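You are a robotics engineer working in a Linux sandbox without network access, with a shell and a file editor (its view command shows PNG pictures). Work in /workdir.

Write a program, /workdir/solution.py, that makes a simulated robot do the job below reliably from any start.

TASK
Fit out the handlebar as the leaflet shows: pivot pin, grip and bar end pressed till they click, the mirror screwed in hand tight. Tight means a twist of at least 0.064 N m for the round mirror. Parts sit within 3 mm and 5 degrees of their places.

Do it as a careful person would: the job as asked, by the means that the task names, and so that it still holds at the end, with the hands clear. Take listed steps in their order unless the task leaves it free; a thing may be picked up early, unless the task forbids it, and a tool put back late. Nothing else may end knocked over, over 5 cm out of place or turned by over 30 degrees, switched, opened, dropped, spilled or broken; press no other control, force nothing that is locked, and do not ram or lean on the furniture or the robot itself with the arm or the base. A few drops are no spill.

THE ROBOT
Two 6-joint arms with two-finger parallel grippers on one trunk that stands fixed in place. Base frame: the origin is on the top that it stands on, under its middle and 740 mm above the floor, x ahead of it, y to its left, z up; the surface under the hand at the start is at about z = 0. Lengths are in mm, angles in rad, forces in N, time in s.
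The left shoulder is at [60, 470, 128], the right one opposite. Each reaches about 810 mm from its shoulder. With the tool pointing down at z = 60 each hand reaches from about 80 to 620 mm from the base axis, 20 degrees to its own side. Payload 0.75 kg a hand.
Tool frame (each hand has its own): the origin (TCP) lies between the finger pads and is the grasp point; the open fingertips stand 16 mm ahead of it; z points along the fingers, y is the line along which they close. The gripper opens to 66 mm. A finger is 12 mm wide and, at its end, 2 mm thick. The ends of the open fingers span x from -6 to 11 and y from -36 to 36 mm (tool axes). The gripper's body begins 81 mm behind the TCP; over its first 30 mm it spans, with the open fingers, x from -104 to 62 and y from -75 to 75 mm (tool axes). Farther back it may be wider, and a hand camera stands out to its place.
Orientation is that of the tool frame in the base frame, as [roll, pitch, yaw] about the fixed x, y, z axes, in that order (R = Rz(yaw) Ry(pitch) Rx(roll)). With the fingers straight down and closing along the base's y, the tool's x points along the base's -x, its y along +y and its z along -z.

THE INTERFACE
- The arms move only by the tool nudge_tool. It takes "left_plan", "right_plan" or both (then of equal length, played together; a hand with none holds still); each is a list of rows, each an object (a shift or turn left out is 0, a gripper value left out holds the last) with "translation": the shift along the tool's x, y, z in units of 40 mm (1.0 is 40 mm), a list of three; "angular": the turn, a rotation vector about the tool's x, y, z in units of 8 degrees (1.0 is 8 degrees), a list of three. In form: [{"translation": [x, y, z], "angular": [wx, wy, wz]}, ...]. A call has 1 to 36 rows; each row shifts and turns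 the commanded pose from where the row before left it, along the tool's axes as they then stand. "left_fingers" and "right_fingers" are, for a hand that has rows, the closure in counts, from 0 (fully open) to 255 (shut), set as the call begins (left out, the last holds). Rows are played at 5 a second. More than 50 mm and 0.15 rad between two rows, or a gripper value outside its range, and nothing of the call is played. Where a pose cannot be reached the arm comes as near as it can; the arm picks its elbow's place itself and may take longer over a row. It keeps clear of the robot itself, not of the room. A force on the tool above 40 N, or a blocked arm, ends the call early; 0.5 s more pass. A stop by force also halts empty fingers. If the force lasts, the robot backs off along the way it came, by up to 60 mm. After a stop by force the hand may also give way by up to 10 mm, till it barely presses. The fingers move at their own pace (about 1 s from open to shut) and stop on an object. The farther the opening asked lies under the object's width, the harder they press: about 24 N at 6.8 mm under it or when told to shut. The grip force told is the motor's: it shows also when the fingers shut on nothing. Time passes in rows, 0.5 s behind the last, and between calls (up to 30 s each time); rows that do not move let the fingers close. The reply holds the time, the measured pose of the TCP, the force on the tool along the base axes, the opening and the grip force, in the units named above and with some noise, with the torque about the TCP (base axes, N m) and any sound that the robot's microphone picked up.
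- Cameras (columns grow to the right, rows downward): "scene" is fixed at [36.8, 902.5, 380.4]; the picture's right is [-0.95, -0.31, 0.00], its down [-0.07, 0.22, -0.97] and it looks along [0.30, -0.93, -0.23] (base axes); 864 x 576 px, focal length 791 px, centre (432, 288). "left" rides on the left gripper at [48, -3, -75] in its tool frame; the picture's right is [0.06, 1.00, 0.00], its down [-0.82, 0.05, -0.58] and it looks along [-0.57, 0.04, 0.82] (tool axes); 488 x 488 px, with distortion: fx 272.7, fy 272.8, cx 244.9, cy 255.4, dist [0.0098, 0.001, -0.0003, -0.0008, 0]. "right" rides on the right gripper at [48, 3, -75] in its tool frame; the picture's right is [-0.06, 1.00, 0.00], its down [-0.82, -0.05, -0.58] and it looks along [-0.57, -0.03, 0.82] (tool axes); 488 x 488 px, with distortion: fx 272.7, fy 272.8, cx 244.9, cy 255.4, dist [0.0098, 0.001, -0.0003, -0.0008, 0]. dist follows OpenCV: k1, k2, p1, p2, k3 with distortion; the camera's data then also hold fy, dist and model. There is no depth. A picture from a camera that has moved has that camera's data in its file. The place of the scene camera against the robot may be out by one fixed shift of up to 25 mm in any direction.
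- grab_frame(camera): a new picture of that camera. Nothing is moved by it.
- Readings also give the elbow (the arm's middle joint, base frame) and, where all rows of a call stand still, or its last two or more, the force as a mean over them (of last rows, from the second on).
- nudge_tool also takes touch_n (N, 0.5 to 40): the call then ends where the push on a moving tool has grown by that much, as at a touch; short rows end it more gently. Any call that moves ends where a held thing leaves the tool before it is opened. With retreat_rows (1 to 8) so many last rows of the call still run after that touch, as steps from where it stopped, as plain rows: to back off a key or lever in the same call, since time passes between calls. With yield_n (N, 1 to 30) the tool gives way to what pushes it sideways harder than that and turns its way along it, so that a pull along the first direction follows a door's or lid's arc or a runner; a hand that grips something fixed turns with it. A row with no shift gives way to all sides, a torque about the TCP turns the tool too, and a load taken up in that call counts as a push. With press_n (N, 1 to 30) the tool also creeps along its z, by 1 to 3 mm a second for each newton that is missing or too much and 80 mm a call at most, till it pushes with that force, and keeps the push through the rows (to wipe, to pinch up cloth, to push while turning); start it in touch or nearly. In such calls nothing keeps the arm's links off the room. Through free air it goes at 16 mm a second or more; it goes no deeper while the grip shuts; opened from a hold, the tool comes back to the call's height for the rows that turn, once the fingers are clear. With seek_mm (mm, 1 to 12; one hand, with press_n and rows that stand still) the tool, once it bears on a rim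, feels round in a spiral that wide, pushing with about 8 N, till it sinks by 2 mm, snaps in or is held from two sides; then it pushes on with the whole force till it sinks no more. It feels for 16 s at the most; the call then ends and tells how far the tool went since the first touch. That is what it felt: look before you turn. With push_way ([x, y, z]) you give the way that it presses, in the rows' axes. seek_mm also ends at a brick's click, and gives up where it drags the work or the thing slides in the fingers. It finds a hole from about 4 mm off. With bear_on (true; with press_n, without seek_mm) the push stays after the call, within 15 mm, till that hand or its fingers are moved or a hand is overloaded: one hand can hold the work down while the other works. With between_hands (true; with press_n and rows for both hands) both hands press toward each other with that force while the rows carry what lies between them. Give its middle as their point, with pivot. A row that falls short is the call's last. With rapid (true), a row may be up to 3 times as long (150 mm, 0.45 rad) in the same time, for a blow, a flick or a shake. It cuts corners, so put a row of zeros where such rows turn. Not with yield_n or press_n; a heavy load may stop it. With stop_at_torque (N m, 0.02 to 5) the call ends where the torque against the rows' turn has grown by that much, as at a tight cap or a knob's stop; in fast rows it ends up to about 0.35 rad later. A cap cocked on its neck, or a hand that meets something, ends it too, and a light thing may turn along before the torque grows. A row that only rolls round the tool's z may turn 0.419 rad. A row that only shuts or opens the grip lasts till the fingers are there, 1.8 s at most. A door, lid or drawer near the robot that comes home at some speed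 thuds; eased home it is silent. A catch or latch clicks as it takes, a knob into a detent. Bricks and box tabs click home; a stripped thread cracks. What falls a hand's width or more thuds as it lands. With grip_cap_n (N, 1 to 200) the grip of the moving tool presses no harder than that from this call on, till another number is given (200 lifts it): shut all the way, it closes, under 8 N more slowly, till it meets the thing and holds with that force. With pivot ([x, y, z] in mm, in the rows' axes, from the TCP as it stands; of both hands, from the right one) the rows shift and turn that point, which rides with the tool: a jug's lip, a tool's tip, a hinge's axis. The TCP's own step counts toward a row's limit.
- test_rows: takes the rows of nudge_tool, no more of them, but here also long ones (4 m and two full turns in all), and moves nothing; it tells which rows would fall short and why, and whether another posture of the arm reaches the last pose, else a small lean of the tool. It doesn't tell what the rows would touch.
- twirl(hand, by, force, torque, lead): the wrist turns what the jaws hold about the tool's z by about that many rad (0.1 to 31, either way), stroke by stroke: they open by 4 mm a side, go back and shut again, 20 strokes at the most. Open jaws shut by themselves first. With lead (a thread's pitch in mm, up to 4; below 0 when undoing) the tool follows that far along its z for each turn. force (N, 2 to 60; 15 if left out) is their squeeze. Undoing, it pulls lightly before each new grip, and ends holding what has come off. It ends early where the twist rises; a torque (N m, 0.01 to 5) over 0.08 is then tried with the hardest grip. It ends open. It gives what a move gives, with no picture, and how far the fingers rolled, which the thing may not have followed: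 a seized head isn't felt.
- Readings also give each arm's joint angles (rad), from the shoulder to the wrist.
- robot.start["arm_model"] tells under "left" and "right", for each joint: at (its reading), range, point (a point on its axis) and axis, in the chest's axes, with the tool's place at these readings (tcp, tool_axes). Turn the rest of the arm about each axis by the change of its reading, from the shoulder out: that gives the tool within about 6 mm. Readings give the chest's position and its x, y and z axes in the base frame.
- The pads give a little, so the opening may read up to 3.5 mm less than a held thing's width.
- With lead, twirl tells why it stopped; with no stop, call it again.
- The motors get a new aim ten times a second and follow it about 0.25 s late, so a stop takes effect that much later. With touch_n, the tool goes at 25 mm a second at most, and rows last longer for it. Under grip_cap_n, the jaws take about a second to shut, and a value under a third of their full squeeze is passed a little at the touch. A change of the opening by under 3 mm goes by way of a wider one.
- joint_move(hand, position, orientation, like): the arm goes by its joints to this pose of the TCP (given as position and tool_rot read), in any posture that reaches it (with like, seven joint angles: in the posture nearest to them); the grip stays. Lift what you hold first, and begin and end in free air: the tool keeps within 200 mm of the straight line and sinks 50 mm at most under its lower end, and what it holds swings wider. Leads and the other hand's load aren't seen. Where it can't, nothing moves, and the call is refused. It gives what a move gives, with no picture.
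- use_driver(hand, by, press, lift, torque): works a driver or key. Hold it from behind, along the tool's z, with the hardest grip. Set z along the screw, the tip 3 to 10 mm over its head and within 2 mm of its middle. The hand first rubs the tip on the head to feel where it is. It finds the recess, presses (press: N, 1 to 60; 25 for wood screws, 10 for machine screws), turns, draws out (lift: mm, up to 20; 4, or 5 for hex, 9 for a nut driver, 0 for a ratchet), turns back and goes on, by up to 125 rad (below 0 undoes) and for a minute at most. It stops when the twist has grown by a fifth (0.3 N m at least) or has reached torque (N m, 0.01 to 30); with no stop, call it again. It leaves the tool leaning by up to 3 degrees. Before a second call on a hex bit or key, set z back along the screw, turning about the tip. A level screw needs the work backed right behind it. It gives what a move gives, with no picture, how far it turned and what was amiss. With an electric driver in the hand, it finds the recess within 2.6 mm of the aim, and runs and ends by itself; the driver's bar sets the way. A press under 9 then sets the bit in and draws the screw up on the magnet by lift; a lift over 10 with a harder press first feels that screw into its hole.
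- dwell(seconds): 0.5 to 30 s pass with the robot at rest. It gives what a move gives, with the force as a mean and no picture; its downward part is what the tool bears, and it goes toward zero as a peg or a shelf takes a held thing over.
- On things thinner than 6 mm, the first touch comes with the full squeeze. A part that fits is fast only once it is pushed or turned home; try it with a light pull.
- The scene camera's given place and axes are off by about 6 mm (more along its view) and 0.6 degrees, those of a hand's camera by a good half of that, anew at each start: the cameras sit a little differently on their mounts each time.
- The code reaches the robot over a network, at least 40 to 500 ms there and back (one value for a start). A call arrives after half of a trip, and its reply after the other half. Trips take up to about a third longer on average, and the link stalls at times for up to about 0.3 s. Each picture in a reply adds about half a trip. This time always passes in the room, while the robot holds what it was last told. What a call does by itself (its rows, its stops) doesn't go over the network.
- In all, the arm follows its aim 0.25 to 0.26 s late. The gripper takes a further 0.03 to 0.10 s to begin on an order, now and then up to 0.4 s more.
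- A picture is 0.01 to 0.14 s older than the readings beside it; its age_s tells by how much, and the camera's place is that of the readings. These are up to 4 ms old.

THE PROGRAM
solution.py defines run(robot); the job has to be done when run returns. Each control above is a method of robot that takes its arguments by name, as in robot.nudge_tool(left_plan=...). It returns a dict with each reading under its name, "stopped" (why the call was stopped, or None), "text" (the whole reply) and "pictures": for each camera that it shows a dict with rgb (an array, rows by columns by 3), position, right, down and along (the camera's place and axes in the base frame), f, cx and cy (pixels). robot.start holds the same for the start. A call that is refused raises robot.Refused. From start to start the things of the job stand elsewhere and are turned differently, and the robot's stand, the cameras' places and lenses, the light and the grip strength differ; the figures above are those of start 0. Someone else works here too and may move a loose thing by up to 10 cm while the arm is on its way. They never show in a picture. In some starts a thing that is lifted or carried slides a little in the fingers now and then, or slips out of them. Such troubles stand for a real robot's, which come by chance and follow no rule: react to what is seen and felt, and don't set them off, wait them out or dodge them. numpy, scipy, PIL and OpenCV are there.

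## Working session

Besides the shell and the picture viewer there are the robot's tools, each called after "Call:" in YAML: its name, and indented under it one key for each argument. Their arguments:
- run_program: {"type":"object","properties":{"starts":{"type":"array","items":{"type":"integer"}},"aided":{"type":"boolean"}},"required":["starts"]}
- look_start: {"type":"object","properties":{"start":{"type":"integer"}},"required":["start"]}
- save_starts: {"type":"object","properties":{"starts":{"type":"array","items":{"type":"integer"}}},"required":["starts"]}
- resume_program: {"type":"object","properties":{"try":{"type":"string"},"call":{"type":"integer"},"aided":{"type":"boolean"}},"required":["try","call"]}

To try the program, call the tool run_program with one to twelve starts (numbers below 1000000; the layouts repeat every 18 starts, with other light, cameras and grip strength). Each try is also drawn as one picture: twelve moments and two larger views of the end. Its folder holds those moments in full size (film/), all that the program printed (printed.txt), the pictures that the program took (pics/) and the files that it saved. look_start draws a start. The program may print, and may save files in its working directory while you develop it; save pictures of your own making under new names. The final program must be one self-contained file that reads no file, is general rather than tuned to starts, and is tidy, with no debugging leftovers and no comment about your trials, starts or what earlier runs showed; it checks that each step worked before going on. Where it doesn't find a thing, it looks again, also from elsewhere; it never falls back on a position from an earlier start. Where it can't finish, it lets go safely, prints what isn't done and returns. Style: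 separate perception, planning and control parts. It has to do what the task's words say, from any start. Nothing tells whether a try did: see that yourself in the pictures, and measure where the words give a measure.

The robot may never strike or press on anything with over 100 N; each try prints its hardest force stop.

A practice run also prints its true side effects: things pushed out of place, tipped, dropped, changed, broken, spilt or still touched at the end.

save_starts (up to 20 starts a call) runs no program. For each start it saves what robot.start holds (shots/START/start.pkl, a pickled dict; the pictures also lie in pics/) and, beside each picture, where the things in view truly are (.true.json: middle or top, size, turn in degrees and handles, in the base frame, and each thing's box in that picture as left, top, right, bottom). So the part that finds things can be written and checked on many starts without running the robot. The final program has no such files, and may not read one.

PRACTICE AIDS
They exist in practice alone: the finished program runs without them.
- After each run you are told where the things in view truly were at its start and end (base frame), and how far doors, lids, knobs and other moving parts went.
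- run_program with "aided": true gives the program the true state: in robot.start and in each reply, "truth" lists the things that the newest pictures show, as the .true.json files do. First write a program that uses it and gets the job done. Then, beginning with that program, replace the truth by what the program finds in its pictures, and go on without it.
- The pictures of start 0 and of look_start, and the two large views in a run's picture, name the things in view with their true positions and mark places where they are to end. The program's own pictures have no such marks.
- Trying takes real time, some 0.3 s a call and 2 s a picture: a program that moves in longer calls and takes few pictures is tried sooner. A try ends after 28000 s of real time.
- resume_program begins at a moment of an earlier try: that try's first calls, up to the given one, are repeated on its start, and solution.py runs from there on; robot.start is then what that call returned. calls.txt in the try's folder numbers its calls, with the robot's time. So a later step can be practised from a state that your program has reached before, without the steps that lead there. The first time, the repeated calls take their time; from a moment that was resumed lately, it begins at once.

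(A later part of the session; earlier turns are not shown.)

```bash
cd /workdir; cat src/d_world.py; grep -n "MIRROR" src/b_shapes.py src/e_detect.py src/c_vision.py; ls runs | tail -30
```

```text
# ======================================================================================
# Perception: one Kalman filter for the poses of all things and the errors of both arms
# ======================================================================================

STANDING = (0.05, 0.02)     # height (mm) and tilt (degrees) of what stands flat on the table
GOOD_SUPPORT, CLEAR_SUPPORT = 0.5, 0.68
LEAST_SAMPLES = 14


def flat_spread(across, yaw_deg):
    return spread([across, across, STANDING[0]], [STANDING[1], STANDING[1], yaw_deg])


def reading_pose(reply, side):
    return pose(reply[side + "_position"], Rotation.from_euler("xyz", reply[side + "_tool_rot"]).as_matrix())


class Body:
    """A thing whose pose is estimated: in the base frame, on another body or in a hand."""

    def __init__(self, kind, cells):
        self.kind, self.cells = kind, cells
        self.parent = self.local = None
        self.lead = np.array([350.0, 0, 0])     # where to begin a search while the pose is not known

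    @property
    def known(self):
        return self.local is not None

    @property
    def pose(self):
        return self.local if self.parent is None else self.parent.pose @ self.local

    @property
    def position(self):
        return self.pose[:3, 3] if self.known else self.lead

    def sensitivity(self, size):
        """How the pose, in its own axes, follows the filter's state."""
        rows = np.zeros((6, size)) if self.parent is None else carrier(self.local) @ self.parent.sensitivity(size)
        rows[:, self.cells] += np.eye(6)
        return rows

    def correct(self, change):
        if self.known:
            self.local = self.local @ step_pose(change[self.cells])


class Arm:
    """An arm's readings, and a linear model of where its tool truly is.

    The last six terms are what the model leaves over near the posture of the latest picture.
    """
    TERMS = 36
    REMAINDER = np.diag([0.9, 0.9, 0.9, 0.004, 0.004, 0.004])
    REMAINDER_RANGE = 0.6

    def __init__(self, side, cells, start):
        self.side, self.cells, self.terms = side, cells, np.zeros(self.TERMS)
        self.anchor = np.zeros(6)
        self.take(start)
        picture = start["pictures"][side]
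        axes = Rotation.from_matrix(np.c_[picture["right"], picture["down"], picture["along"]])
        self.mount = inverse(self.reading) @ pose(picture["position"], axes.as_matrix())
        self.mount_support = 0.0
        self.balance = colour_balance(View(picture, self.reading @ self.mount))

    def take(self, reply):
        self.reading = reading_pose(reply, self.side)
        self.joints = solve_joints(self.side, self.reading)
        self.width = reply[self.side + "_gripper_width"]
        self.force = np.array(reply[self.side + "_wrist_force"])
        self.torque = np.array(reply[self.side + "_torque"])
        self._model = self.model(self.reading)

    def nearness(self, joints):
        return np.exp(-np.linalg.norm(joints - self.anchor) / self.REMAINDER_RANGE)

    def model(self, reading):
        """Shift and turn of the tool (base axes) for each term: offsets, sag, gains, mounting."""
        joints, turn, position = solve_joints(self.side, reading), reading[:3, :3], reading[:3, 3]
        motion = jacobian(self.side, joints)
        weight = jacobian(self.side, joints, position - 110 * turn[:, 2])[2]
        travel = joints - (-np.sign(SHOULDERS[self.side][1]), 0.4, 1.2, 0, 1.4, 0)
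        return np.hstack([motion * 0.03, motion * weight * 1e-4, motion * travel * 0.02,
                          carrier(pose(position - (300, 0, 100))) * (3, 3, 3, 0.02, 0.02, 0.02),
                          np.kron(np.eye(2), turn) * (1, 1, 1, 0.01, 0.01, 0.01),
                          self.REMAINDER * self.nearness(joints)])

    @property
    def pose(self):
        error = self._model @ self.terms
        return pose(self.reading[:3, 3] + error[:3], rotation(error[3:]) @ self.reading[:3, :3])

    def reading_for(self, tool):
        """What the arm has to read for its tool to be truly at a pose."""
        reading = tool
        for _ in range(4):
            error = self.model(reading) @ self.terms
            reading = pose(tool[:3, 3] - error[:3], rotation(-error[3:]) @ tool[:3, :3])
        return reading

    def sensitivity(self, size):
        rows = np.zeros((6, size))
        rows[:, self.cells] = np.kron(np.eye(2), self.pose[:3, :3].T) @ self._model
        return rows

    def correct(self, change):
        self.terms = self.terms + change[self.cells]

    def move_anchor(self, covariance):
        """Lets the remainder fade by the way that the arm has come since the last picture."""
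        kept = self.nearness(self.joints)
        cells = np.arange(self.cells.stop - 6, self.cells.stop)
        self.terms[-6:] *= kept
        covariance[cells] *= kept
        covariance[:, cells] *= kept
        covariance[cells, cells] += 1 - kept ** 2
        self.anchor = self.joints
        self._model = self.model(self.reading)

    def find_mount(self, picture):
        """Sets the camera's place on the hand by the outline of the open fingers."""
        view = View(picture, self.mount, balance=self.balance)
        fit = fit_pose(gripper_shape(round(self.width)), view, np.eye(4), spread(3, 0.25))
        if fit.support > self.mount_support + 0.1:
            self.mount, self.mount_support = inverse(fit.pose) @ self.mount, fit.support

    def solids(self):
        return arm_solids(self.side, self.pose, self.width)


class World:
    """Everything that is believed about the room."""

    def __init__(self, start):
        self.arms = {side: Arm(side, slice(i * Arm.TERMS, (i + 1) * Arm.TERMS), start)
                     for i, side in enumerate(SHOULDERS)}
        first = 2 * Arm.TERMS
        kinds = (STUB, LEVER_BOARD, GRIP_BOARD, LEAFLET, STAND) + PARTS
        self.bodies = {kind: Body(kind, slice(first + 6 * i, first + 6 * i + 6)) for i, kind in enumerate(kinds)}
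        self.covariance = np.eye(first + 6 * len(kinds))
        self.put(STAND, np.eye(4), flat_spread(1, 1))
        for side, arm in self.arms.items():
            arm.find_mount(start["pictures"][side])

    def __getitem__(self, kind):
        return self.bodies[kind]

    def put(self, kind, where, covariance, parent=None):
        """Starts a body's estimate anew at a pose in the base frame."""
        body = self[kind]
        body.parent, body.local = parent, where if parent is None else inverse(parent.pose) @ where
        self.covariance[body.cells] = self.covariance[:, body.cells] = 0
        self.covariance[body.cells, body.cells] = covariance

    def forget(self, kind):
        body = self[kind]
        body.lead = body.position
        body.parent = body.local = None

    def loosen(self, kind, covariance):
        """Allows for a body having moved."""
        cells = self[kind].cells
        self.covariance[cells, cells] += covariance

    def play(self, kind, size, degrees):
        """The covariance of a part's having moved by about so much; the lever in its slot can only do so flat."""
        slotted = kind is LEVER and self[kind].parent is self[STUB]
        return (flat_spread if slotted else spread)(size, degrees)

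    def snapshot(self):
        return (self.covariance.copy(), [arm.terms for arm in self.arms.values()],
                [body.local for body in self.bodies.values()])

    def restore(self, snapshot):
        self.covariance = snapshot[0].copy()
        for arm, terms in zip(self.arms.values(), snapshot[1]):
            arm.terms = terms
        for body, local in zip(self.bodies.values(), snapshot[2]):
            body.local = local

    def solids(self, without=()):
        return [(kind.shape, body.pose) for kind, body in self.bodies.items() if body.known and kind not in without]

    def view(self, side, picture):
        for arm in self.arms.values():
            arm.move_anchor(self.covariance)
        arm = self.arms[side]
        return self.aim(View(picture, None, balance=arm.balance), side)

    def aim(self, view, side, kind=None, *without):
        """Gives a view the newest estimate of its camera and of all that may hide a thing."""
        arm = self.arms[side]
        ignored = BOUNDS + SLABS * (kind in PARTS)
        things = [([piece for piece in shape if piece not in ignored], where)
                  for shape, where in self.solids((kind, *without))]
        view.camera, view.covers = arm.pose @ arm.mount, things + arm.solids()[:1] + self.arms[OTHER[side]].solids()
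        return view

    def doubt(self, side, kind):
        """How a body's pose, as a camera sees it, follows the state, and its covariance."""
        arm, body, size = self.arms[side], self[kind], len(self.covariance)
        rows = body.sensitivity(size) - carrier(inverse(arm.pose) @ body.pose) @ arm.sensitivity(size)
        middle = shift(*np.mean([piece.centre for piece in kind.shape], axis=0))
        sight = place(inverse(body.pose @ middle), place(arm.pose, arm.mount[:3, 3]))
        blur = spread(0.0005 * np.linalg.norm(sight), 0.08)
        blur[:3, :3] += 0.002 ** 2 * np.outer(sight, sight)
        return rows, rows @ self.covariance @ rows.T + carried(blur, inverse(middle))

    def observe(self, view, side, kind, start=None):
        """Fits a known body to a view; a fit that the picture bears out updates the filter."""
        rows, expected = self.doubt(side, kind)
        given = kind.shape, self.aim(view, side, kind), self[kind].pose, expected
        fit = best_fit(*given) if start is None else fit_pose(*given, start)
        support, count = (GOOD_SUPPORT, LEAST_SAMPLES) if kind in PARTS else (GOOD_SUPPORT + 0.17 * fit.searched, 40)
        fit.taken = fit.support >= support and fit.count >= count
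        if fit.taken:
            gain = self.covariance @ rows.T @ np.linalg.inv(expected)
            change = gain @ step_between(self[kind].pose, fit.pose)
            self.covariance -= gain @ (expected - fit.covariance) @ gain.T
            self.covariance = (self.covariance + self.covariance.T) / 2
            for item in (*self.arms.values(), *self.bodies.values()):
                item.correct(change)
        return fit

    def track(self, views, kind, allowances):
        """Refits a part in several views, allowing for no more of a move than they ask for.

        Gives the best support that it has in one of them, or 0 if it is not seen.
        """
        before, best = self.snapshot(), None
        for allowance in allowances:
            self.restore(before)
            self.loosen(kind, allowance)
            fits = [self.observe(view, side, kind) for side, view in views.items()]
            supports = [fit.support for fit in fits if fit.count >= LEAST_SAMPLES]
            if not best or sum(supports) > best[0] + 0.08:
                best = sum(supports), max(fit.support * fit.taken for fit in fits), self.snapshot()
            if min(supports, default=1) > CLEAR_SUPPORT:
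                break
        self.restore(best[2])
        return best[1]
src/b_shapes.py:12:MIRROR_HEAD = 122.9
src/b_shapes.py:74:    head = (0, 0, MIRROR_HEAD)
src/b_shapes.py:162:MIRROR = Kind("mirror", mirror_shape(), shift(*BOSS - 10 * EZ), EZ)
src/b_shapes.py:163:PARTS = (LEVER, PIN, RING, TUBE, GRIP, PLUG, MIRROR)
src/b_shapes.py:168:           MIRROR: (LEVER_BOARD, shift(0, 85.3, 12))}
src/e_detect.py:41:         MIRROR: [lying(11, spin(EX, side * np.pi / 2), (0, 0, 90)) for side in (-1, 1)]}
029_start58
029_start59
029_start60
029_start61
029_start62
029_start63
030_start100
030_start101
030_start102
030_start103
030_start104
030_start105
030_start106
030_start107
030_start108
030_start109
030_start110
030_start111
031_start64
031_start65
031_start66
031_start67
031_start68
031_start69
031_start70
031_start71
031_start72
031_start73
031_start74
031_start75
```

```bash
cd /workdir; sed -n 60,90p src/b_shapes.py; for s in 64 65 66 67 68 69 70 71 72 73 74 75; do echo "== $s: $(grep -h -E 'VARIANT|entered at|starting at|ended at' runs/031_start$s/log.txt | sed 's/\[[0-9]* [0-9]*s\] //' | tr '\n' ';')"; done
```

```text
def grip_shape():
    return [rod(0, -59, -55.6, 21.8, "black"), rod(0, -55.6, 52, 17.1, "black"),
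            rod(0, 52, 56.1, 18, "mint"), rod(0, 56.1, 59, 16.9, "black"),
            hole(0, -59, -1, 13.8), hole(0, 59, 1, 13.8)]


def bar_end_shape():
    return [lathe(0, [(-28, 6.5), (-25.6, 8.04), (0, 8.04)], "black"), rod(0, 0, 5.2, 10.9, "steel"),
            lathe(0, [(5.2, 15.4), (22.8, 15.4), (28, 11.1)], "red")]


def mirror_shape():
    """The origin is the tip of the thread; the glass looks along -y."""
    head = (0, 0, MIRROR_HEAD)
    nut = [(8.1 * np.sin(angle), 8.1 * np.cos(angle)) for angle in np.arange(6) * np.pi / 3]
    return [lathe(1, [(-8.4, 41.8), (-0.9, 41.7), (5.9, 32.6), (9.4, 19), (11, 0)], "black", at=head, sides=48),
            hole(1, -8.4, -1, 39.3, at=head, sides=48),
            rod(2, 24, 82, 4.5, "steel", trust=0.7),
            prism(nut, (10, 24), "steel", trust=0.5),
            rod(2, 0, 10, 4, "steel", trust=0.5)]


def block(x, y, half_x, half_y, top, **options):
    return box((x - half_x, x + half_x), (y - half_y, y + half_y), (BOARD_TOP, top), "wood", **options)


def board_shape(blocks):
    return [box((-110, 110), (-140, 140), (0, BOARD_TOP), "board")] + blocks


== 64: VARIANT E;entered at -120.6 d 5.2 wrist 2.67;starting at -0.2 d 5.2;ended at -25.4;
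== 65: VARIANT F;entered at -117.7 d 5.0 wrist 2.52;starting at -0.1 d 6.6;ended at -16.1;
== 66: VARIANT A;entered at -1.3 d 6.1 wrist 0.57;starting at -1.2 d 4.7;ended at -8.3;
== 67: VARIANT B;entered at -30.7 d 4.9 wrist 0.88;starting at -27.9 d 4.7;ended at -36.6;
== 68: VARIANT C;entered at -119.0 d 5.1 wrist 2.51;entered at -91.6 d 8.4 wrist 2.02;starting at 0.8 d 10.3;entered at -120.7 d 5.3 wrist -0.63;entered at -120.0 d 4.6 wrist -0.63;starting at -87.8 d 5.3;ended at -131.8;
== 69: VARIANT D;entered at 2.9 d 4.9 wrist 0.30;
== 70: 
== 71: VARIANT F;entered at -119.5 d 4.9 wrist 2.57;entered at -93.3 d 8.5 wrist 2.12;starting at 1.1 d 18.8;
== 72: VARIANT A;entered at -0.3 d 4.8 wrist 0.08;starting at -0.6 d 4.9;ended at -3.9;
== 73: VARIANT B;entered at -30.5 d 4.9 wrist 1.11;starting at 0.3 d 4.8;ended at -23.4;
== 74: VARIANT C;entered at -119.7 d 5.2 wrist 2.52;entered at -119.7 d 4.8 wrist 2.53;entered at -124.4 d 5.5 wrist 2.54;entered at -122.9 d 4.5 wrist 2.48;entered at -121.3 d 5.2 wrist 2.38;starting at -0.6 d 5.5;ended at -20.0;
== 75: VARIANT D;entered at 0.2 d 5.0 wrist 0.37;starting at 60.6 d 5.5;ended at 31.4;
```

```bash
cd /workdir; for s in 66 72; do echo "=========== $s"; grep -v "call " runs/031_start$s/log.txt | sed -n '/> pick_up mirror/,$p' | grep -v "see .* stub" | cut -c1-170 | head -90; done
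```

```text
=========== 66
[75 289s] > pick_up mirror
[75 294s] > take left mirror
[75 294s] > hover left mirror
[79 310s]   see 079_l mirror NO sup 0.31 n 95 like 0.60  moved [0. 0. 0.] [0. 0. 0.]
[79 310s]   see 079_l mirror OK sup 0.66 n 96 like 0.70 S moved [ 5.2 -5.1 -2.8] [-1.1 -0.6  7.1]
[79 315s]   sightings 079_l mirror ['0.57 [378. 297.] r9', '0.13 [391. 228.] r1', '0.13 [395. 262.] r1']
[82 320s]   see 082_l mirror OK sup 0.67 n 95 like 0.79  moved [0.4 0.5 0. ] [-0.1 -0.2 -0.1]
[82 320s]   see 082_l mirror OK sup 0.67 n 95 like 0.79 S moved [-0.1  1.4  0. ] [ 0.2  0.  -0.2]
[82 324s]   sightings 082_l mirror ['0.51 [378. 296.] r9', '0.12 [406. 182.] r0', '0.11 [406. 186.] r1']
[84 327s]   settle left True 0 from [-0.5  0.6 -0.3] [0.2 0.  0.3] to [-0.5  0.6 -0.3] [0.2 0.  0.3] trim [ 0.   0.   0.2 -0.1 -0.1  0. ]
[85 329s]   settle left True 0 from [-0.8  0.1 -0. ] [0.3 0.  0.3] to [-0.8  0.1 -0. ] [0.3 0.  0.3] trim [ 0.   0.   0.2 -0.1 -0.1  0. ]
[87 332s] > enter left mirror
[87 332s] VARIANT A
[88 339s] > post_observer left mirror
[92 349s]   see 092_r mirror OK sup 0.79 n 106 like 0.75 S moved [-3.6 -9.  10.2] [-4.9  0.9 -0.6]
[92 349s] watched True mirror d 40.2 aside [ -3.5 -10.3   0. ] ang [-5.2  1.5  0. ] F [ 1.  0. -2.] w 20.2
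[92 349s] > post_observer left mirror
[97 369s]   see 097_l grip board NO sup 0.98 n 12 like 0.99  moved [0. 0. 0.] [0. 0. 0.]
[97 369s]   see 097_r mirror OK sup 0.86 n 84 like 0.69  moved [-2.1 -0.2  0.1] [-0.2  1.   0.1]
[97 369s] watched True mirror d 41.9 aside [ -5.2 -10.3   0. ] ang [-5.1  2.4  0. ] F [ 1.  0. -1.] w 20.2
[97 369s] > line_up left mirror
[101 375s]   see 101_l grip board NO sup 0.97 n 11 like 0.98  moved [0. 0. 0.] [0. 0. 0.]
[101 376s]   see 101_r mirror OK sup 0.83 n 113 like 0.67  moved [-0.1 -0.2  0.5] [-0.1 -0.   0.1]
[101 376s] watched True mirror d 16.8 aside [-0.2 -1.   0. ] ang [-0.   0.4  0. ] F [ 3.  3. -0.] w 20.2
[106 384s]   settle left False 4 from [-0.1 -0.6  1.8] [0.2 0.1 0.4] to [-0.5 -2.  -0.5] [-0.4  0.2  0.4] trim [ 0.  -0.6 -0.6  0.6 -0.1 -2.3]
[109 388s]   see 109_l grip board NO sup 0.96 n 13 like 0.92  moved [0. 0. 0.] [0. 0. 0.]
[109 388s]   see 109_r mirror OK sup 0.82 n 114 like 0.62  moved [-0.2  0.   0.3] [-0.   0.2  0.1]
[109 388s] watched True mirror d 13.6 aside [-0.4 -1.2  0. ] ang [0.4 0.4 0. ] F [-1. -1. -3.] w 20.2
[113 394s]   settle left False 4 from [-0.6 -2.  -0.8] [-0.4  0.4  0.1] to [-2.1 -2.5 -1. ] [-0.8  0.6  0.2] trim [ 0.   0.1 -1.2  1.5 -1.5 -3.1]
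[116 398s]   see 116_l grip board NO sup 0.97 n 9 like 0.89  moved [0. 0. 0.] [0. 0. 0.]
[116 398s]   see 116_r mirror OK sup 0.84 n 113 like 0.64  moved [ 0.   0.4 -0.3] [ 0.1 -0.   0.1]
[116 398s] watched True mirror d 13.6 aside [ 0.9 -0.6  0. ] ang [1.  0.6 0. ] F [4. 2. 0.] w 20.2
[117 401s] adv to 5.0 f 2 mirror d 6.1 aside [-0.3 -1.4  0. ] ang [-0.1  0.2  0. ] F [7. 5. 2.] w 19.8
[120 407s]   see 120_l grip board NO sup 0.97 n 13 like 0.99  moved [0. 0. 0.] [0. 0. 0.]
[120 407s]   see 120_r mirror OK sup 0.88 n 110 like 0.59  moved [-0.3 -0.1  0. ] [-0.1  0.1  0. ]
[120 407s] watched True mirror d 6.1 aside [-0.8 -1.5  0. ] ang [-0.1  0.3  0. ] F [7. 4. 1.] w 19.8
[120 407s] entered at -1.3 d 6.1 wrist 0.57
[121 409s] adv to 3.0 f 5 mirror d 4.6 aside [-0.4 -0.6  0. ] ang [ 0.1 -0.1  0. ] F [9. 6. 7.] w 20.2
[124 415s]   see 124_l grip board NO sup 0.97 n 10 like 0.99  moved [0. 0. 0.] [0. 0. 0.]
[124 415s]   see 124_r mirror OK sup 0.86 n 110 like 0.59  moved [-0.1 -0.5  0.1] [-0.3  0.1  0. ]
[124 415s] watched True mirror d 4.7 aside [-0.3 -1.2  0. ] ang [-0.2 -0.   0. ] F [9. 5. 6.] w 20.2
[124 415s] starting at -1.2 d 4.7
[124 415s] > screw_in left
[127 424s] turned [2.18 3.  ] False tz [-0.12 -0.35  0.06] mirror d 4.1 aside [-1.   1.2  0. ] ang [0.3 0.3 0. ] F [-6. -6. -2.] w 20.2
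[127 424s] > regrip_mirror left
[127 424s] > let_go left mirror
[133 437s]   see 133_l grip board NO sup 0.97 n 21 like 0.76  moved [0. 0. 0.] [0. 0. 0.]
[133 437s]   see 133_r mirror OK sup 0.80 n 110 like 0.58  moved [-0.1  0.   0.7] [ 0.2 -0.3  5.3]
[133 437s]   see 133_l mirror OK sup 0.75 n 219 like 0.75  moved [-0.1 -0.4  0.2] [-0.1  0.3 10.8]
[140 456s] turned [3.4 3. ] False tz [ 0.04 -0.23  0.07] mirror d 4.1 aside [-0.2  0.2  0. ] ang [0.1 0.2 0. ] F [-6. -5.  1.] w 19.8
[140 456s] > regrip_mirror left
[140 456s] > let_go left mirror
[146 469s]   see 146_l grip board NO sup 0.97 n 15 like 0.81  moved [0. 0. 0.] [0. 0. 0.]
[146 469s]   see 146_r mirror OK sup 0.88 n 114 like 0.59  moved [-0.  0. -0.] [-0.1  0.3 -0.6]
[146 470s]   see 146_l mirror OK sup 0.73 n 98 like 0.77  moved [ 0.  -0.   0.1] [ 0.1 -0.1  0.8]
[152 486s] turned [3.14 0.  ] False tz [-0.11 -0.16  0.05] mirror d 3.7 aside [-0.3  0.3  0. ] ang [0.1 0.1 0. ] F [-4. -2. -0.] w 19.8
[152 486s] > regrip_mirror left
[152 486s] > let_go left mirror
[158 498s]   see 158_l grip board NO sup 0.96 n 16 like 0.69  moved [0. 0. 0.] [0. 0. 0.]
[158 498s]   see 158_r mirror OK sup 0.85 n 120 like 0.61  moved [ 0.3 -0.1 -0.6] [-0.1 -0.2 -2.2]
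[158 499s]   see 158_l mirror OK sup 0.76 n 94 like 0.80  moved [0.  0.1 0. ] [-0.1 -0.2  1.8]
[164 513s] turned [3.14 0.  ] False tz [-0.01 -0.17  0.06] mirror d 2.7 aside [-1.1  0.1  0. ] ang [-0.1  0.3  0. ] F [-7. -6. -0.] w 19.8
[164 513s] > regrip_mirror left
[164 513s] > let_go left mirror
[170 526s]   see 170_l grip board NO sup 0.95 n 15 like 0.67  moved [0. 0. 0.] [0. 0. 0.]
[170 527s]   see 170_r mirror OK sup 0.86 n 116 like 0.60  moved [0.1 0.1 0.5] [-0.2  0.4 -1.1]
[170 528s]   see 170_l mirror OK sup 0.75 n 93 like 0.84  moved [ 0.   0.  -0.2] [ 0.1 -0.4  1.1]
[176 543s] turned [3.14 0.  ] False tz [-0.17  0.08  0.04] mirror d 2.4 aside [0.1 0.3 0. ] ang [0.1 0.1 0. ] F [-6. -2.  1.] w 19.8
[176 543s] > regrip_mirror left
[176 543s] > let_go left mirror
[182 553s]   see 182_l grip board NO sup 0.97 n 13 like 0.75  moved [0. 0. 0.] [0. 0. 0.]
[182 553s]   see 182_r mirror OK sup 0.86 n 121 like 0.64  moved [ 0.2 -0.1  0.1] [ 0.1 -0.4 -1.2]
[182 554s]   see 182_l mirror OK sup 0.79 n 94 like 0.81  moved [-0.  -0.  -0.1] [-0.3  0.2  0.8]
[188 568s] turned [3.15 0.  ] False tz [-0.1  -0.2   0.02] mirror d 1.8 aside [-1.5  0.1  0. ] ang [0.  0.4 0. ] F [-8. -6. -0.] w 19.8
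[188 568s] > regrip_mirror left
[188 568s] > let_go left mirror
[194 579s]   see 194_l grip board NO sup 0.97 n 15 like 0.74  moved [0. 0. 0.] [0. 0. 0.]
[194 579s]   see 194_r mirror OK sup 0.80 n 129 like 0.59  moved [-0.5 -0.1 -0.6] [-0.   0.1 -0.6]
[194 579s]   see 194_l mirror OK sup 0.71 n 95 like 0.84  moved [-0.  -0.   0.1] [-0.2  0.4  0.7]
[200 593s] turned [3.13 0.  ] False tz [-0.06 -0.06  0.03] mirror d 0.7 aside [-0.7 -0.1  0. ] ang [0.  0.2 0. ] F [-2. -2. -9.] w 19.8
[200 593s] > regrip_mirror left
[200 593s] > let_go left mirror
[206 605s]   see 206_l grip board NO sup 0.92 n 17 like 0.70  moved [0. 0. 0.] [0. 0. 0.]
[206 605s]   see 206_r mirror OK sup 0.82 n 123 like 0.60  moved [ 0.2 -0.   0.3] [ 0.2 -0.3 -2.3]
[206 606s]   see 206_l mirror OK sup 0.78 n 97 like 0.81  moved [ 0.1  0.  -0.1] [-0.2  0.   2.1]
[219 634s] turned [3.14 0.  ] False tz [-0.01 -0.14  0.07] mirror d 0.1 aside [-0.6  0.1  0. ] ang [-0.   0.1  0. ] F [-8. -5.  0.] w 19.8
[219 634s] > regrip_mirror left
[219 634s] > let_go left mirror
[225 645s]   see 225_l grip board NO sup 0.97 n 18 like 0.73  moved [0. 0. 0.] [0. 0. 0.]
[225 645s]   see 225_r mirror OK sup 0.80 n 118 like 0.60  moved [-0.2 -0.1 -0.1] [-0.2  0.2 -1. ]
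=========== 72
[71 283s] > pick_up mirror
[71 285s] > take left mirror
[71 285s] > hover left mirror
[74 290s]   see 074_l mirror OK sup 0.68 n 101 like 0.68  moved [-0.   0.9  0.3] [ 0.3 -0.3 -0.1]
[74 291s]   see 074_l mirror OK sup 0.70 n 100 like 0.73 S moved [-0.6  3.  -0.8] [1.1 0.4 0.1]
[74 299s]   sightings 074_l mirror ['0.53 [381. 300.] r9', '0.12 [416. 212.] r1', '0.10 [418. 202.] r0']
[76 303s]   settle left True 0 from [-0.1 -0.   0.5] [-0.2  0.1  0.1] to [-0.1 -0.   0.5] [-0.2  0.1  0.1] trim [ 0.   0.   0.   0.2  0.1 -0.2]
[79 306s]   settle left True 2 from [-0.7  1.3 -0.8] [-0.1 -0.   0.3] to [ 0.9  0.1 -0.7] [0.3 0.3 0. ] trim [ 0.   0.   0.2 -0.8 -0.9 -0.9]
[81 310s] > enter left mirror
[81 310s] VARIANT A
[82 316s] > post_observer left mirror
[86 329s]   see 086_r mirror OK sup 0.83 n 119 like 0.79 S moved [-0.3 -2.7  1.1] [-1.4  0.1 -0.6]
[86 329s] watched True mirror d 26.2 aside [-1.3 -3.3  0. ] ang [-1.5  0.9  0. ] F [8. 1. 2.] w 19.4
[86 329s] > post_observer left mirror
[90 347s]   see 090_l grip board NO sup 0.92 n 15 like 0.73  moved [0. 0. 0.] [0. 0. 0.]
[90 347s]   see 090_r mirror OK sup 0.83 n 91 like 0.97  moved [0.9 0.8 0.5] [ 0.3 -0.3  0.1]
[90 347s] watched True mirror d 27.9 aside [-0.8 -2.4  0. ] ang [-1.   0.4  0. ] F [ 5. -0. -0.] w 19.4
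[90 347s] > line_up left mirror
[94 354s]   see 094_l grip board NO sup 0.83 n 17 like 0.76  moved [0. 0. 0.] [0. 0. 0.]
[94 354s]   see 094_r mirror OK sup 0.77 n 99 like 0.90  moved [ 0.  -0.  -0.2] [ 0.  -0.  -0.1]
[94 354s] watched True mirror d 17.0 aside [ 0.9 -0.5  0. ] ang [0.  0.2 0. ] F [-5. -1. -6.] w 19.4
[99 361s]   settle left False 4 from [-2.6 -0.4  2.7] [-0.1  0.3 -0.1] to [-2.7  0.2 -0.5] [-0.4  1.  -0.1] trim [ 0.  -3.8  2.1 -0.4 -0.4 -0.8]
[102 365s]   see 102_l grip board NO sup 0.78 n 19 like 0.75  moved [0. 0. 0.] [0. 0. 0.]
[102 365s]   see 102_r mirror OK sup 0.75 n 104 like 0.83  moved [-0.2  0.1 -0.1] [ 0.1  0.1 -0.1]
[102 365s] watched True mirror d 13.6 aside [0.6 1.3 0. ] ang [0.5 1.  0. ] F [ 4.  0. -0.] w 19.4
[107 371s]   settle left False 4 from [-1.6 -0.5  4. ] [-0.1  0.4  0.1] to [-0.1 -0.6 -1.5] [-0.2 -0.1 -0. ] trim [ 0.  -2.9  1.6 -0.4 -2.4 -0.8]
[110 375s]   see 110_l grip board NO sup 0.85 n 18 like 0.77  moved [0. 0. 0.] [0. 0. 0.]
[110 375s]   see 110_r mirror OK sup 0.80 n 103 like 0.89  moved [-0.1  0.3  0.1] [ 0.1  0.1 -0.1]
[110 375s] watched True mirror d 14.7 aside [0.5 0.2 0. ] ang [ 0.4 -0.   0. ] F [-2.  0. -3.] w 19.4
[111 377s] adv to 5.0 f 2 mirror d 5.0 aside [1.1 0.3 0. ] ang [ 0.3 -0.3  0. ] F [15. -0.  6.] w 19.4
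[114 381s]   see 114_l grip board NO sup 0.94 n 21 like 0.76  moved [0. 0. 0.] [0. 0. 0.]
[114 381s]   see 114_r mirror OK sup 0.80 n 117 like 0.83  moved [-1.4 -0.4 -0.2] [-0.2  0.7  0.4]
[114 381s] watched True mirror d 4.8 aside [-0.3  0.1  0. ] ang [0.1 0.4 0. ] F [14.  0.  5.] w 19.4
[114 381s] entered at -0.3 d 4.8 wrist 0.08
[115 384s] adv to 3.0 f 5 mirror d 4.8 aside [1.3 0.2 0. ] ang [ 0.2 -0.4  0. ] F [15.  0. 10.] w 19.4
[118 388s]   see 118_l grip board NO sup 0.94 n 20 like 0.80  moved [0. 0. 0.] [0. 0. 0.]
[118 388s]   see 118_r mirror OK sup 0.80 n 117 like 0.86  moved [-1.5 -0.  -0. ] [ 0.   0.8 -0.2]
[118 388s] watched True mirror d 4.9 aside [-0.   0.1  0. ] ang [0.1 0.3 0. ] F [14.  1.  8.] w 19.4
[118 388s] starting at -0.6 d 4.9
[118 388s] > screw_in left
[122 399s] turned [2.67 3.  ] False tz [-0.27 -0.13  0.02] mirror d 4.0 aside [-1.3  1.   0. ] ang [0.2 0.3 0. ] F [-14.  -1.  -3.] w 19.4
[122 399s] > regrip_mirror left
[122 399s] > let_go left mirror
[128 411s]   see 128_l grip board NO sup 0.69 n 23 like 0.60  moved [0. 0. 0.] [0. 0. 0.]
[128 411s]   see 128_r mirror OK sup 0.82 n 114 like 0.84  moved [-0.1 -0.2  0.2] [ 0.3 -0.1  0.7]
[128 411s]   see 128_l mirror OK sup 0.66 n 102 like 0.69  moved [ 0.  -0.1 -0.5] [-0.4 -0.   0.1]
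[128 411s]   see 128_r mirror OK sup 0.82 n 115 like 0.84 S moved [ 0.  -0.7  0.1] [-0.1 -0.2  0.4]
[128 411s]   see 128_l mirror OK sup 0.67 n 102 like 0.69  moved [ 0.1 -0.2 -0.4] [-0.1 -0.   0.5]
[134 428s] turned [3.15 3.  ] False tz [-0.13 -0.03  0.  ] mirror d 3.0 aside [-0.5  0.9  0. ] ang [0.1 0.1 0. ] F [-12.  -2.   1.] w 19.8
[134 428s] > regrip_mirror left
[134 428s] > let_go left mirror
[140 443s]   see 140_l grip board NO sup 0.63 n 24 like 0.62  moved [0. 0. 0.] [0. 0. 0.]
[140 444s]   see 140_r mirror OK sup 0.85 n 142 like 0.87  moved [0.1 0.2 0.6] [ 0.2  0.2 -0.8]
[140 445s]   see 140_l mirror OK sup 0.74 n 100 like 0.78  moved [-0.   0.1 -0.2] [-0.  -0.1  0.5]
[146 461s] turned [3.14 0.  ] False tz [-0.23 -0.13  0.01] mirror d 2.6 aside [-1.2  0.8  0. ] ang [0.  0.4 0. ] F [-7. -0. -3.] w 19.8
[146 461s] > regrip_mirror left
[146 461s] > let_go left mirror
[152 473s]   see 152_l grip board NO sup 0.70 n 23 like 0.64  moved [0. 0. 0.] [0. 0. 0.]
[152 473s]   see 152_r mirror OK sup 0.79 n 116 like 0.81  moved [ 0.1 -0.2  0.3] [-0.1 -0.3  0.4]
[152 473s]   see 152_l mirror OK sup 0.70 n 99 like 0.73  moved [-0.   0.1 -0.2] [ 0.   0.1 -0. ]
[158 490s] turned [3.15 0.  ] False tz [ 0.11 -0.02  0.05] mirror d 2.1 aside [-1.   1.3  0. ] ang [0.2 0.4 0. ] F [-8.  0. -0.] w 19.8
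[158 490s] > regrip_mirror left
[158 490s] > let_go left mirror
[164 501s]   see 164_l grip board NO sup 0.69 n 25 like 0.57  moved [0. 0. 0.] [0. 0. 0.]
[164 502s]   see 164_r mirror OK sup 0.82 n 145 like 0.85  moved [0.  0.1 0.2] [ 0.   0.1 -1. ]
[164 502s]   see 164_l mirror OK sup 0.73 n 96 like 0.90  moved [ 0. -0. -0.] [ 0.1 -0.1  0.8]
[170 516s] turned [3.14 0.  ] False tz [-0.14 -0.11  0.07] mirror d 1.6 aside [-0.6  1.6  0. ] ang [0.2 0.4 0. ] F [-10.  -1.   0.] w 19.8
[170 516s] > regrip_mirror left
[170 516s] > let_go left mirror
[176 528s]   see 176_l grip board NO sup 0.78 n 24 like 0.61  moved [0. 0. 0.] [0. 0. 0.]
[176 528s]   see 176_r mirror OK sup 0.83 n 115 like 0.82  moved [-0.  -0.1  0.1] [-0.1 -0.2  0.2]
[176 528s]   see 176_l mirror OK sup 0.71 n 97 like 0.73  moved [-0.   0.2 -0.2] [0.2 0.1 0.1]
[182 544s] turned [3.15 0.  ] False tz [0.18 0.03 0.04] mirror d 0.8 aside [-0.9  1.4  0. ] ang [0.1 0.3 0. ] F [-7. -1.  1.] w 19.8
[182 544s] > regrip_mirror left
[182 544s] > let_go left mirror
[188 554s]   see 188_l grip board NO sup 0.68 n 26 like 0.63  moved [0. 0. 0.] [0. 0. 0.]
[188 554s]   see 188_r mirror OK sup 0.84 n 141 like 0.82  moved [ 0.1 -0.   0.3] [-0.   0.1 -1.3]
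[188 554s]   see 188_l mirror OK sup 0.74 n 99 like 0.88  moved [ 0. -0.  0.] [ 0.  -0.   0.8]
[201 580s] turned [3.14 0.  ] False tz [-0.08  0.01  0.03] mirror d 0.5 aside [-0.4  1.3  0. ] ang [0.2 0.1 0. ] F [8. 3. 1.] w 19.8
[201 580s] > regrip_mirror left
[201 580s] > let_go left mirror
[207 588s]   see 207_l grip board NO sup 0.89 n 24 like 0.61  moved [0. 0. 0.] [0. 0. 0.]
[207 589s]   see 207_r mirror OK sup 0.81 n 107 like 0.84  moved [-0.  -0.   0.1] [ 0.  -0.2  0.2]
[207 589s]   see 207_l mirror OK sup 0.70 n 97 like 0.70  moved [-0.1  0.2 -0.1] [0.1 0.  0.2]
[220 615s] turned [3.16 0.  ] False tz [0.13 0.19 0.  ] mirror d 0.1 aside [-0.7  1.3  0. ] ang [0.2 0.1 0. ] F [-4.  1. -0.] w 19.8
[220 615s] > regrip_mirror left
[220 615s] > let_go left mirror
[226 625s]   see 226_l grip board NO sup 0.70 n 25 like 0.59  moved [0. 0. 0.] [0. 0. 0.]
[226 625s]   see 226_r mirror OK sup 0.84 n 142 like 0.83  moved [ 0.1  0.  -0.1] [-0.   0.  -0.4]
[226 625s]   see 226_l mirror OK sup 0.77 n 98 like 0.89  moved [-0.   0.1 -0. ] [ 0.1 -0.   0.4]
```

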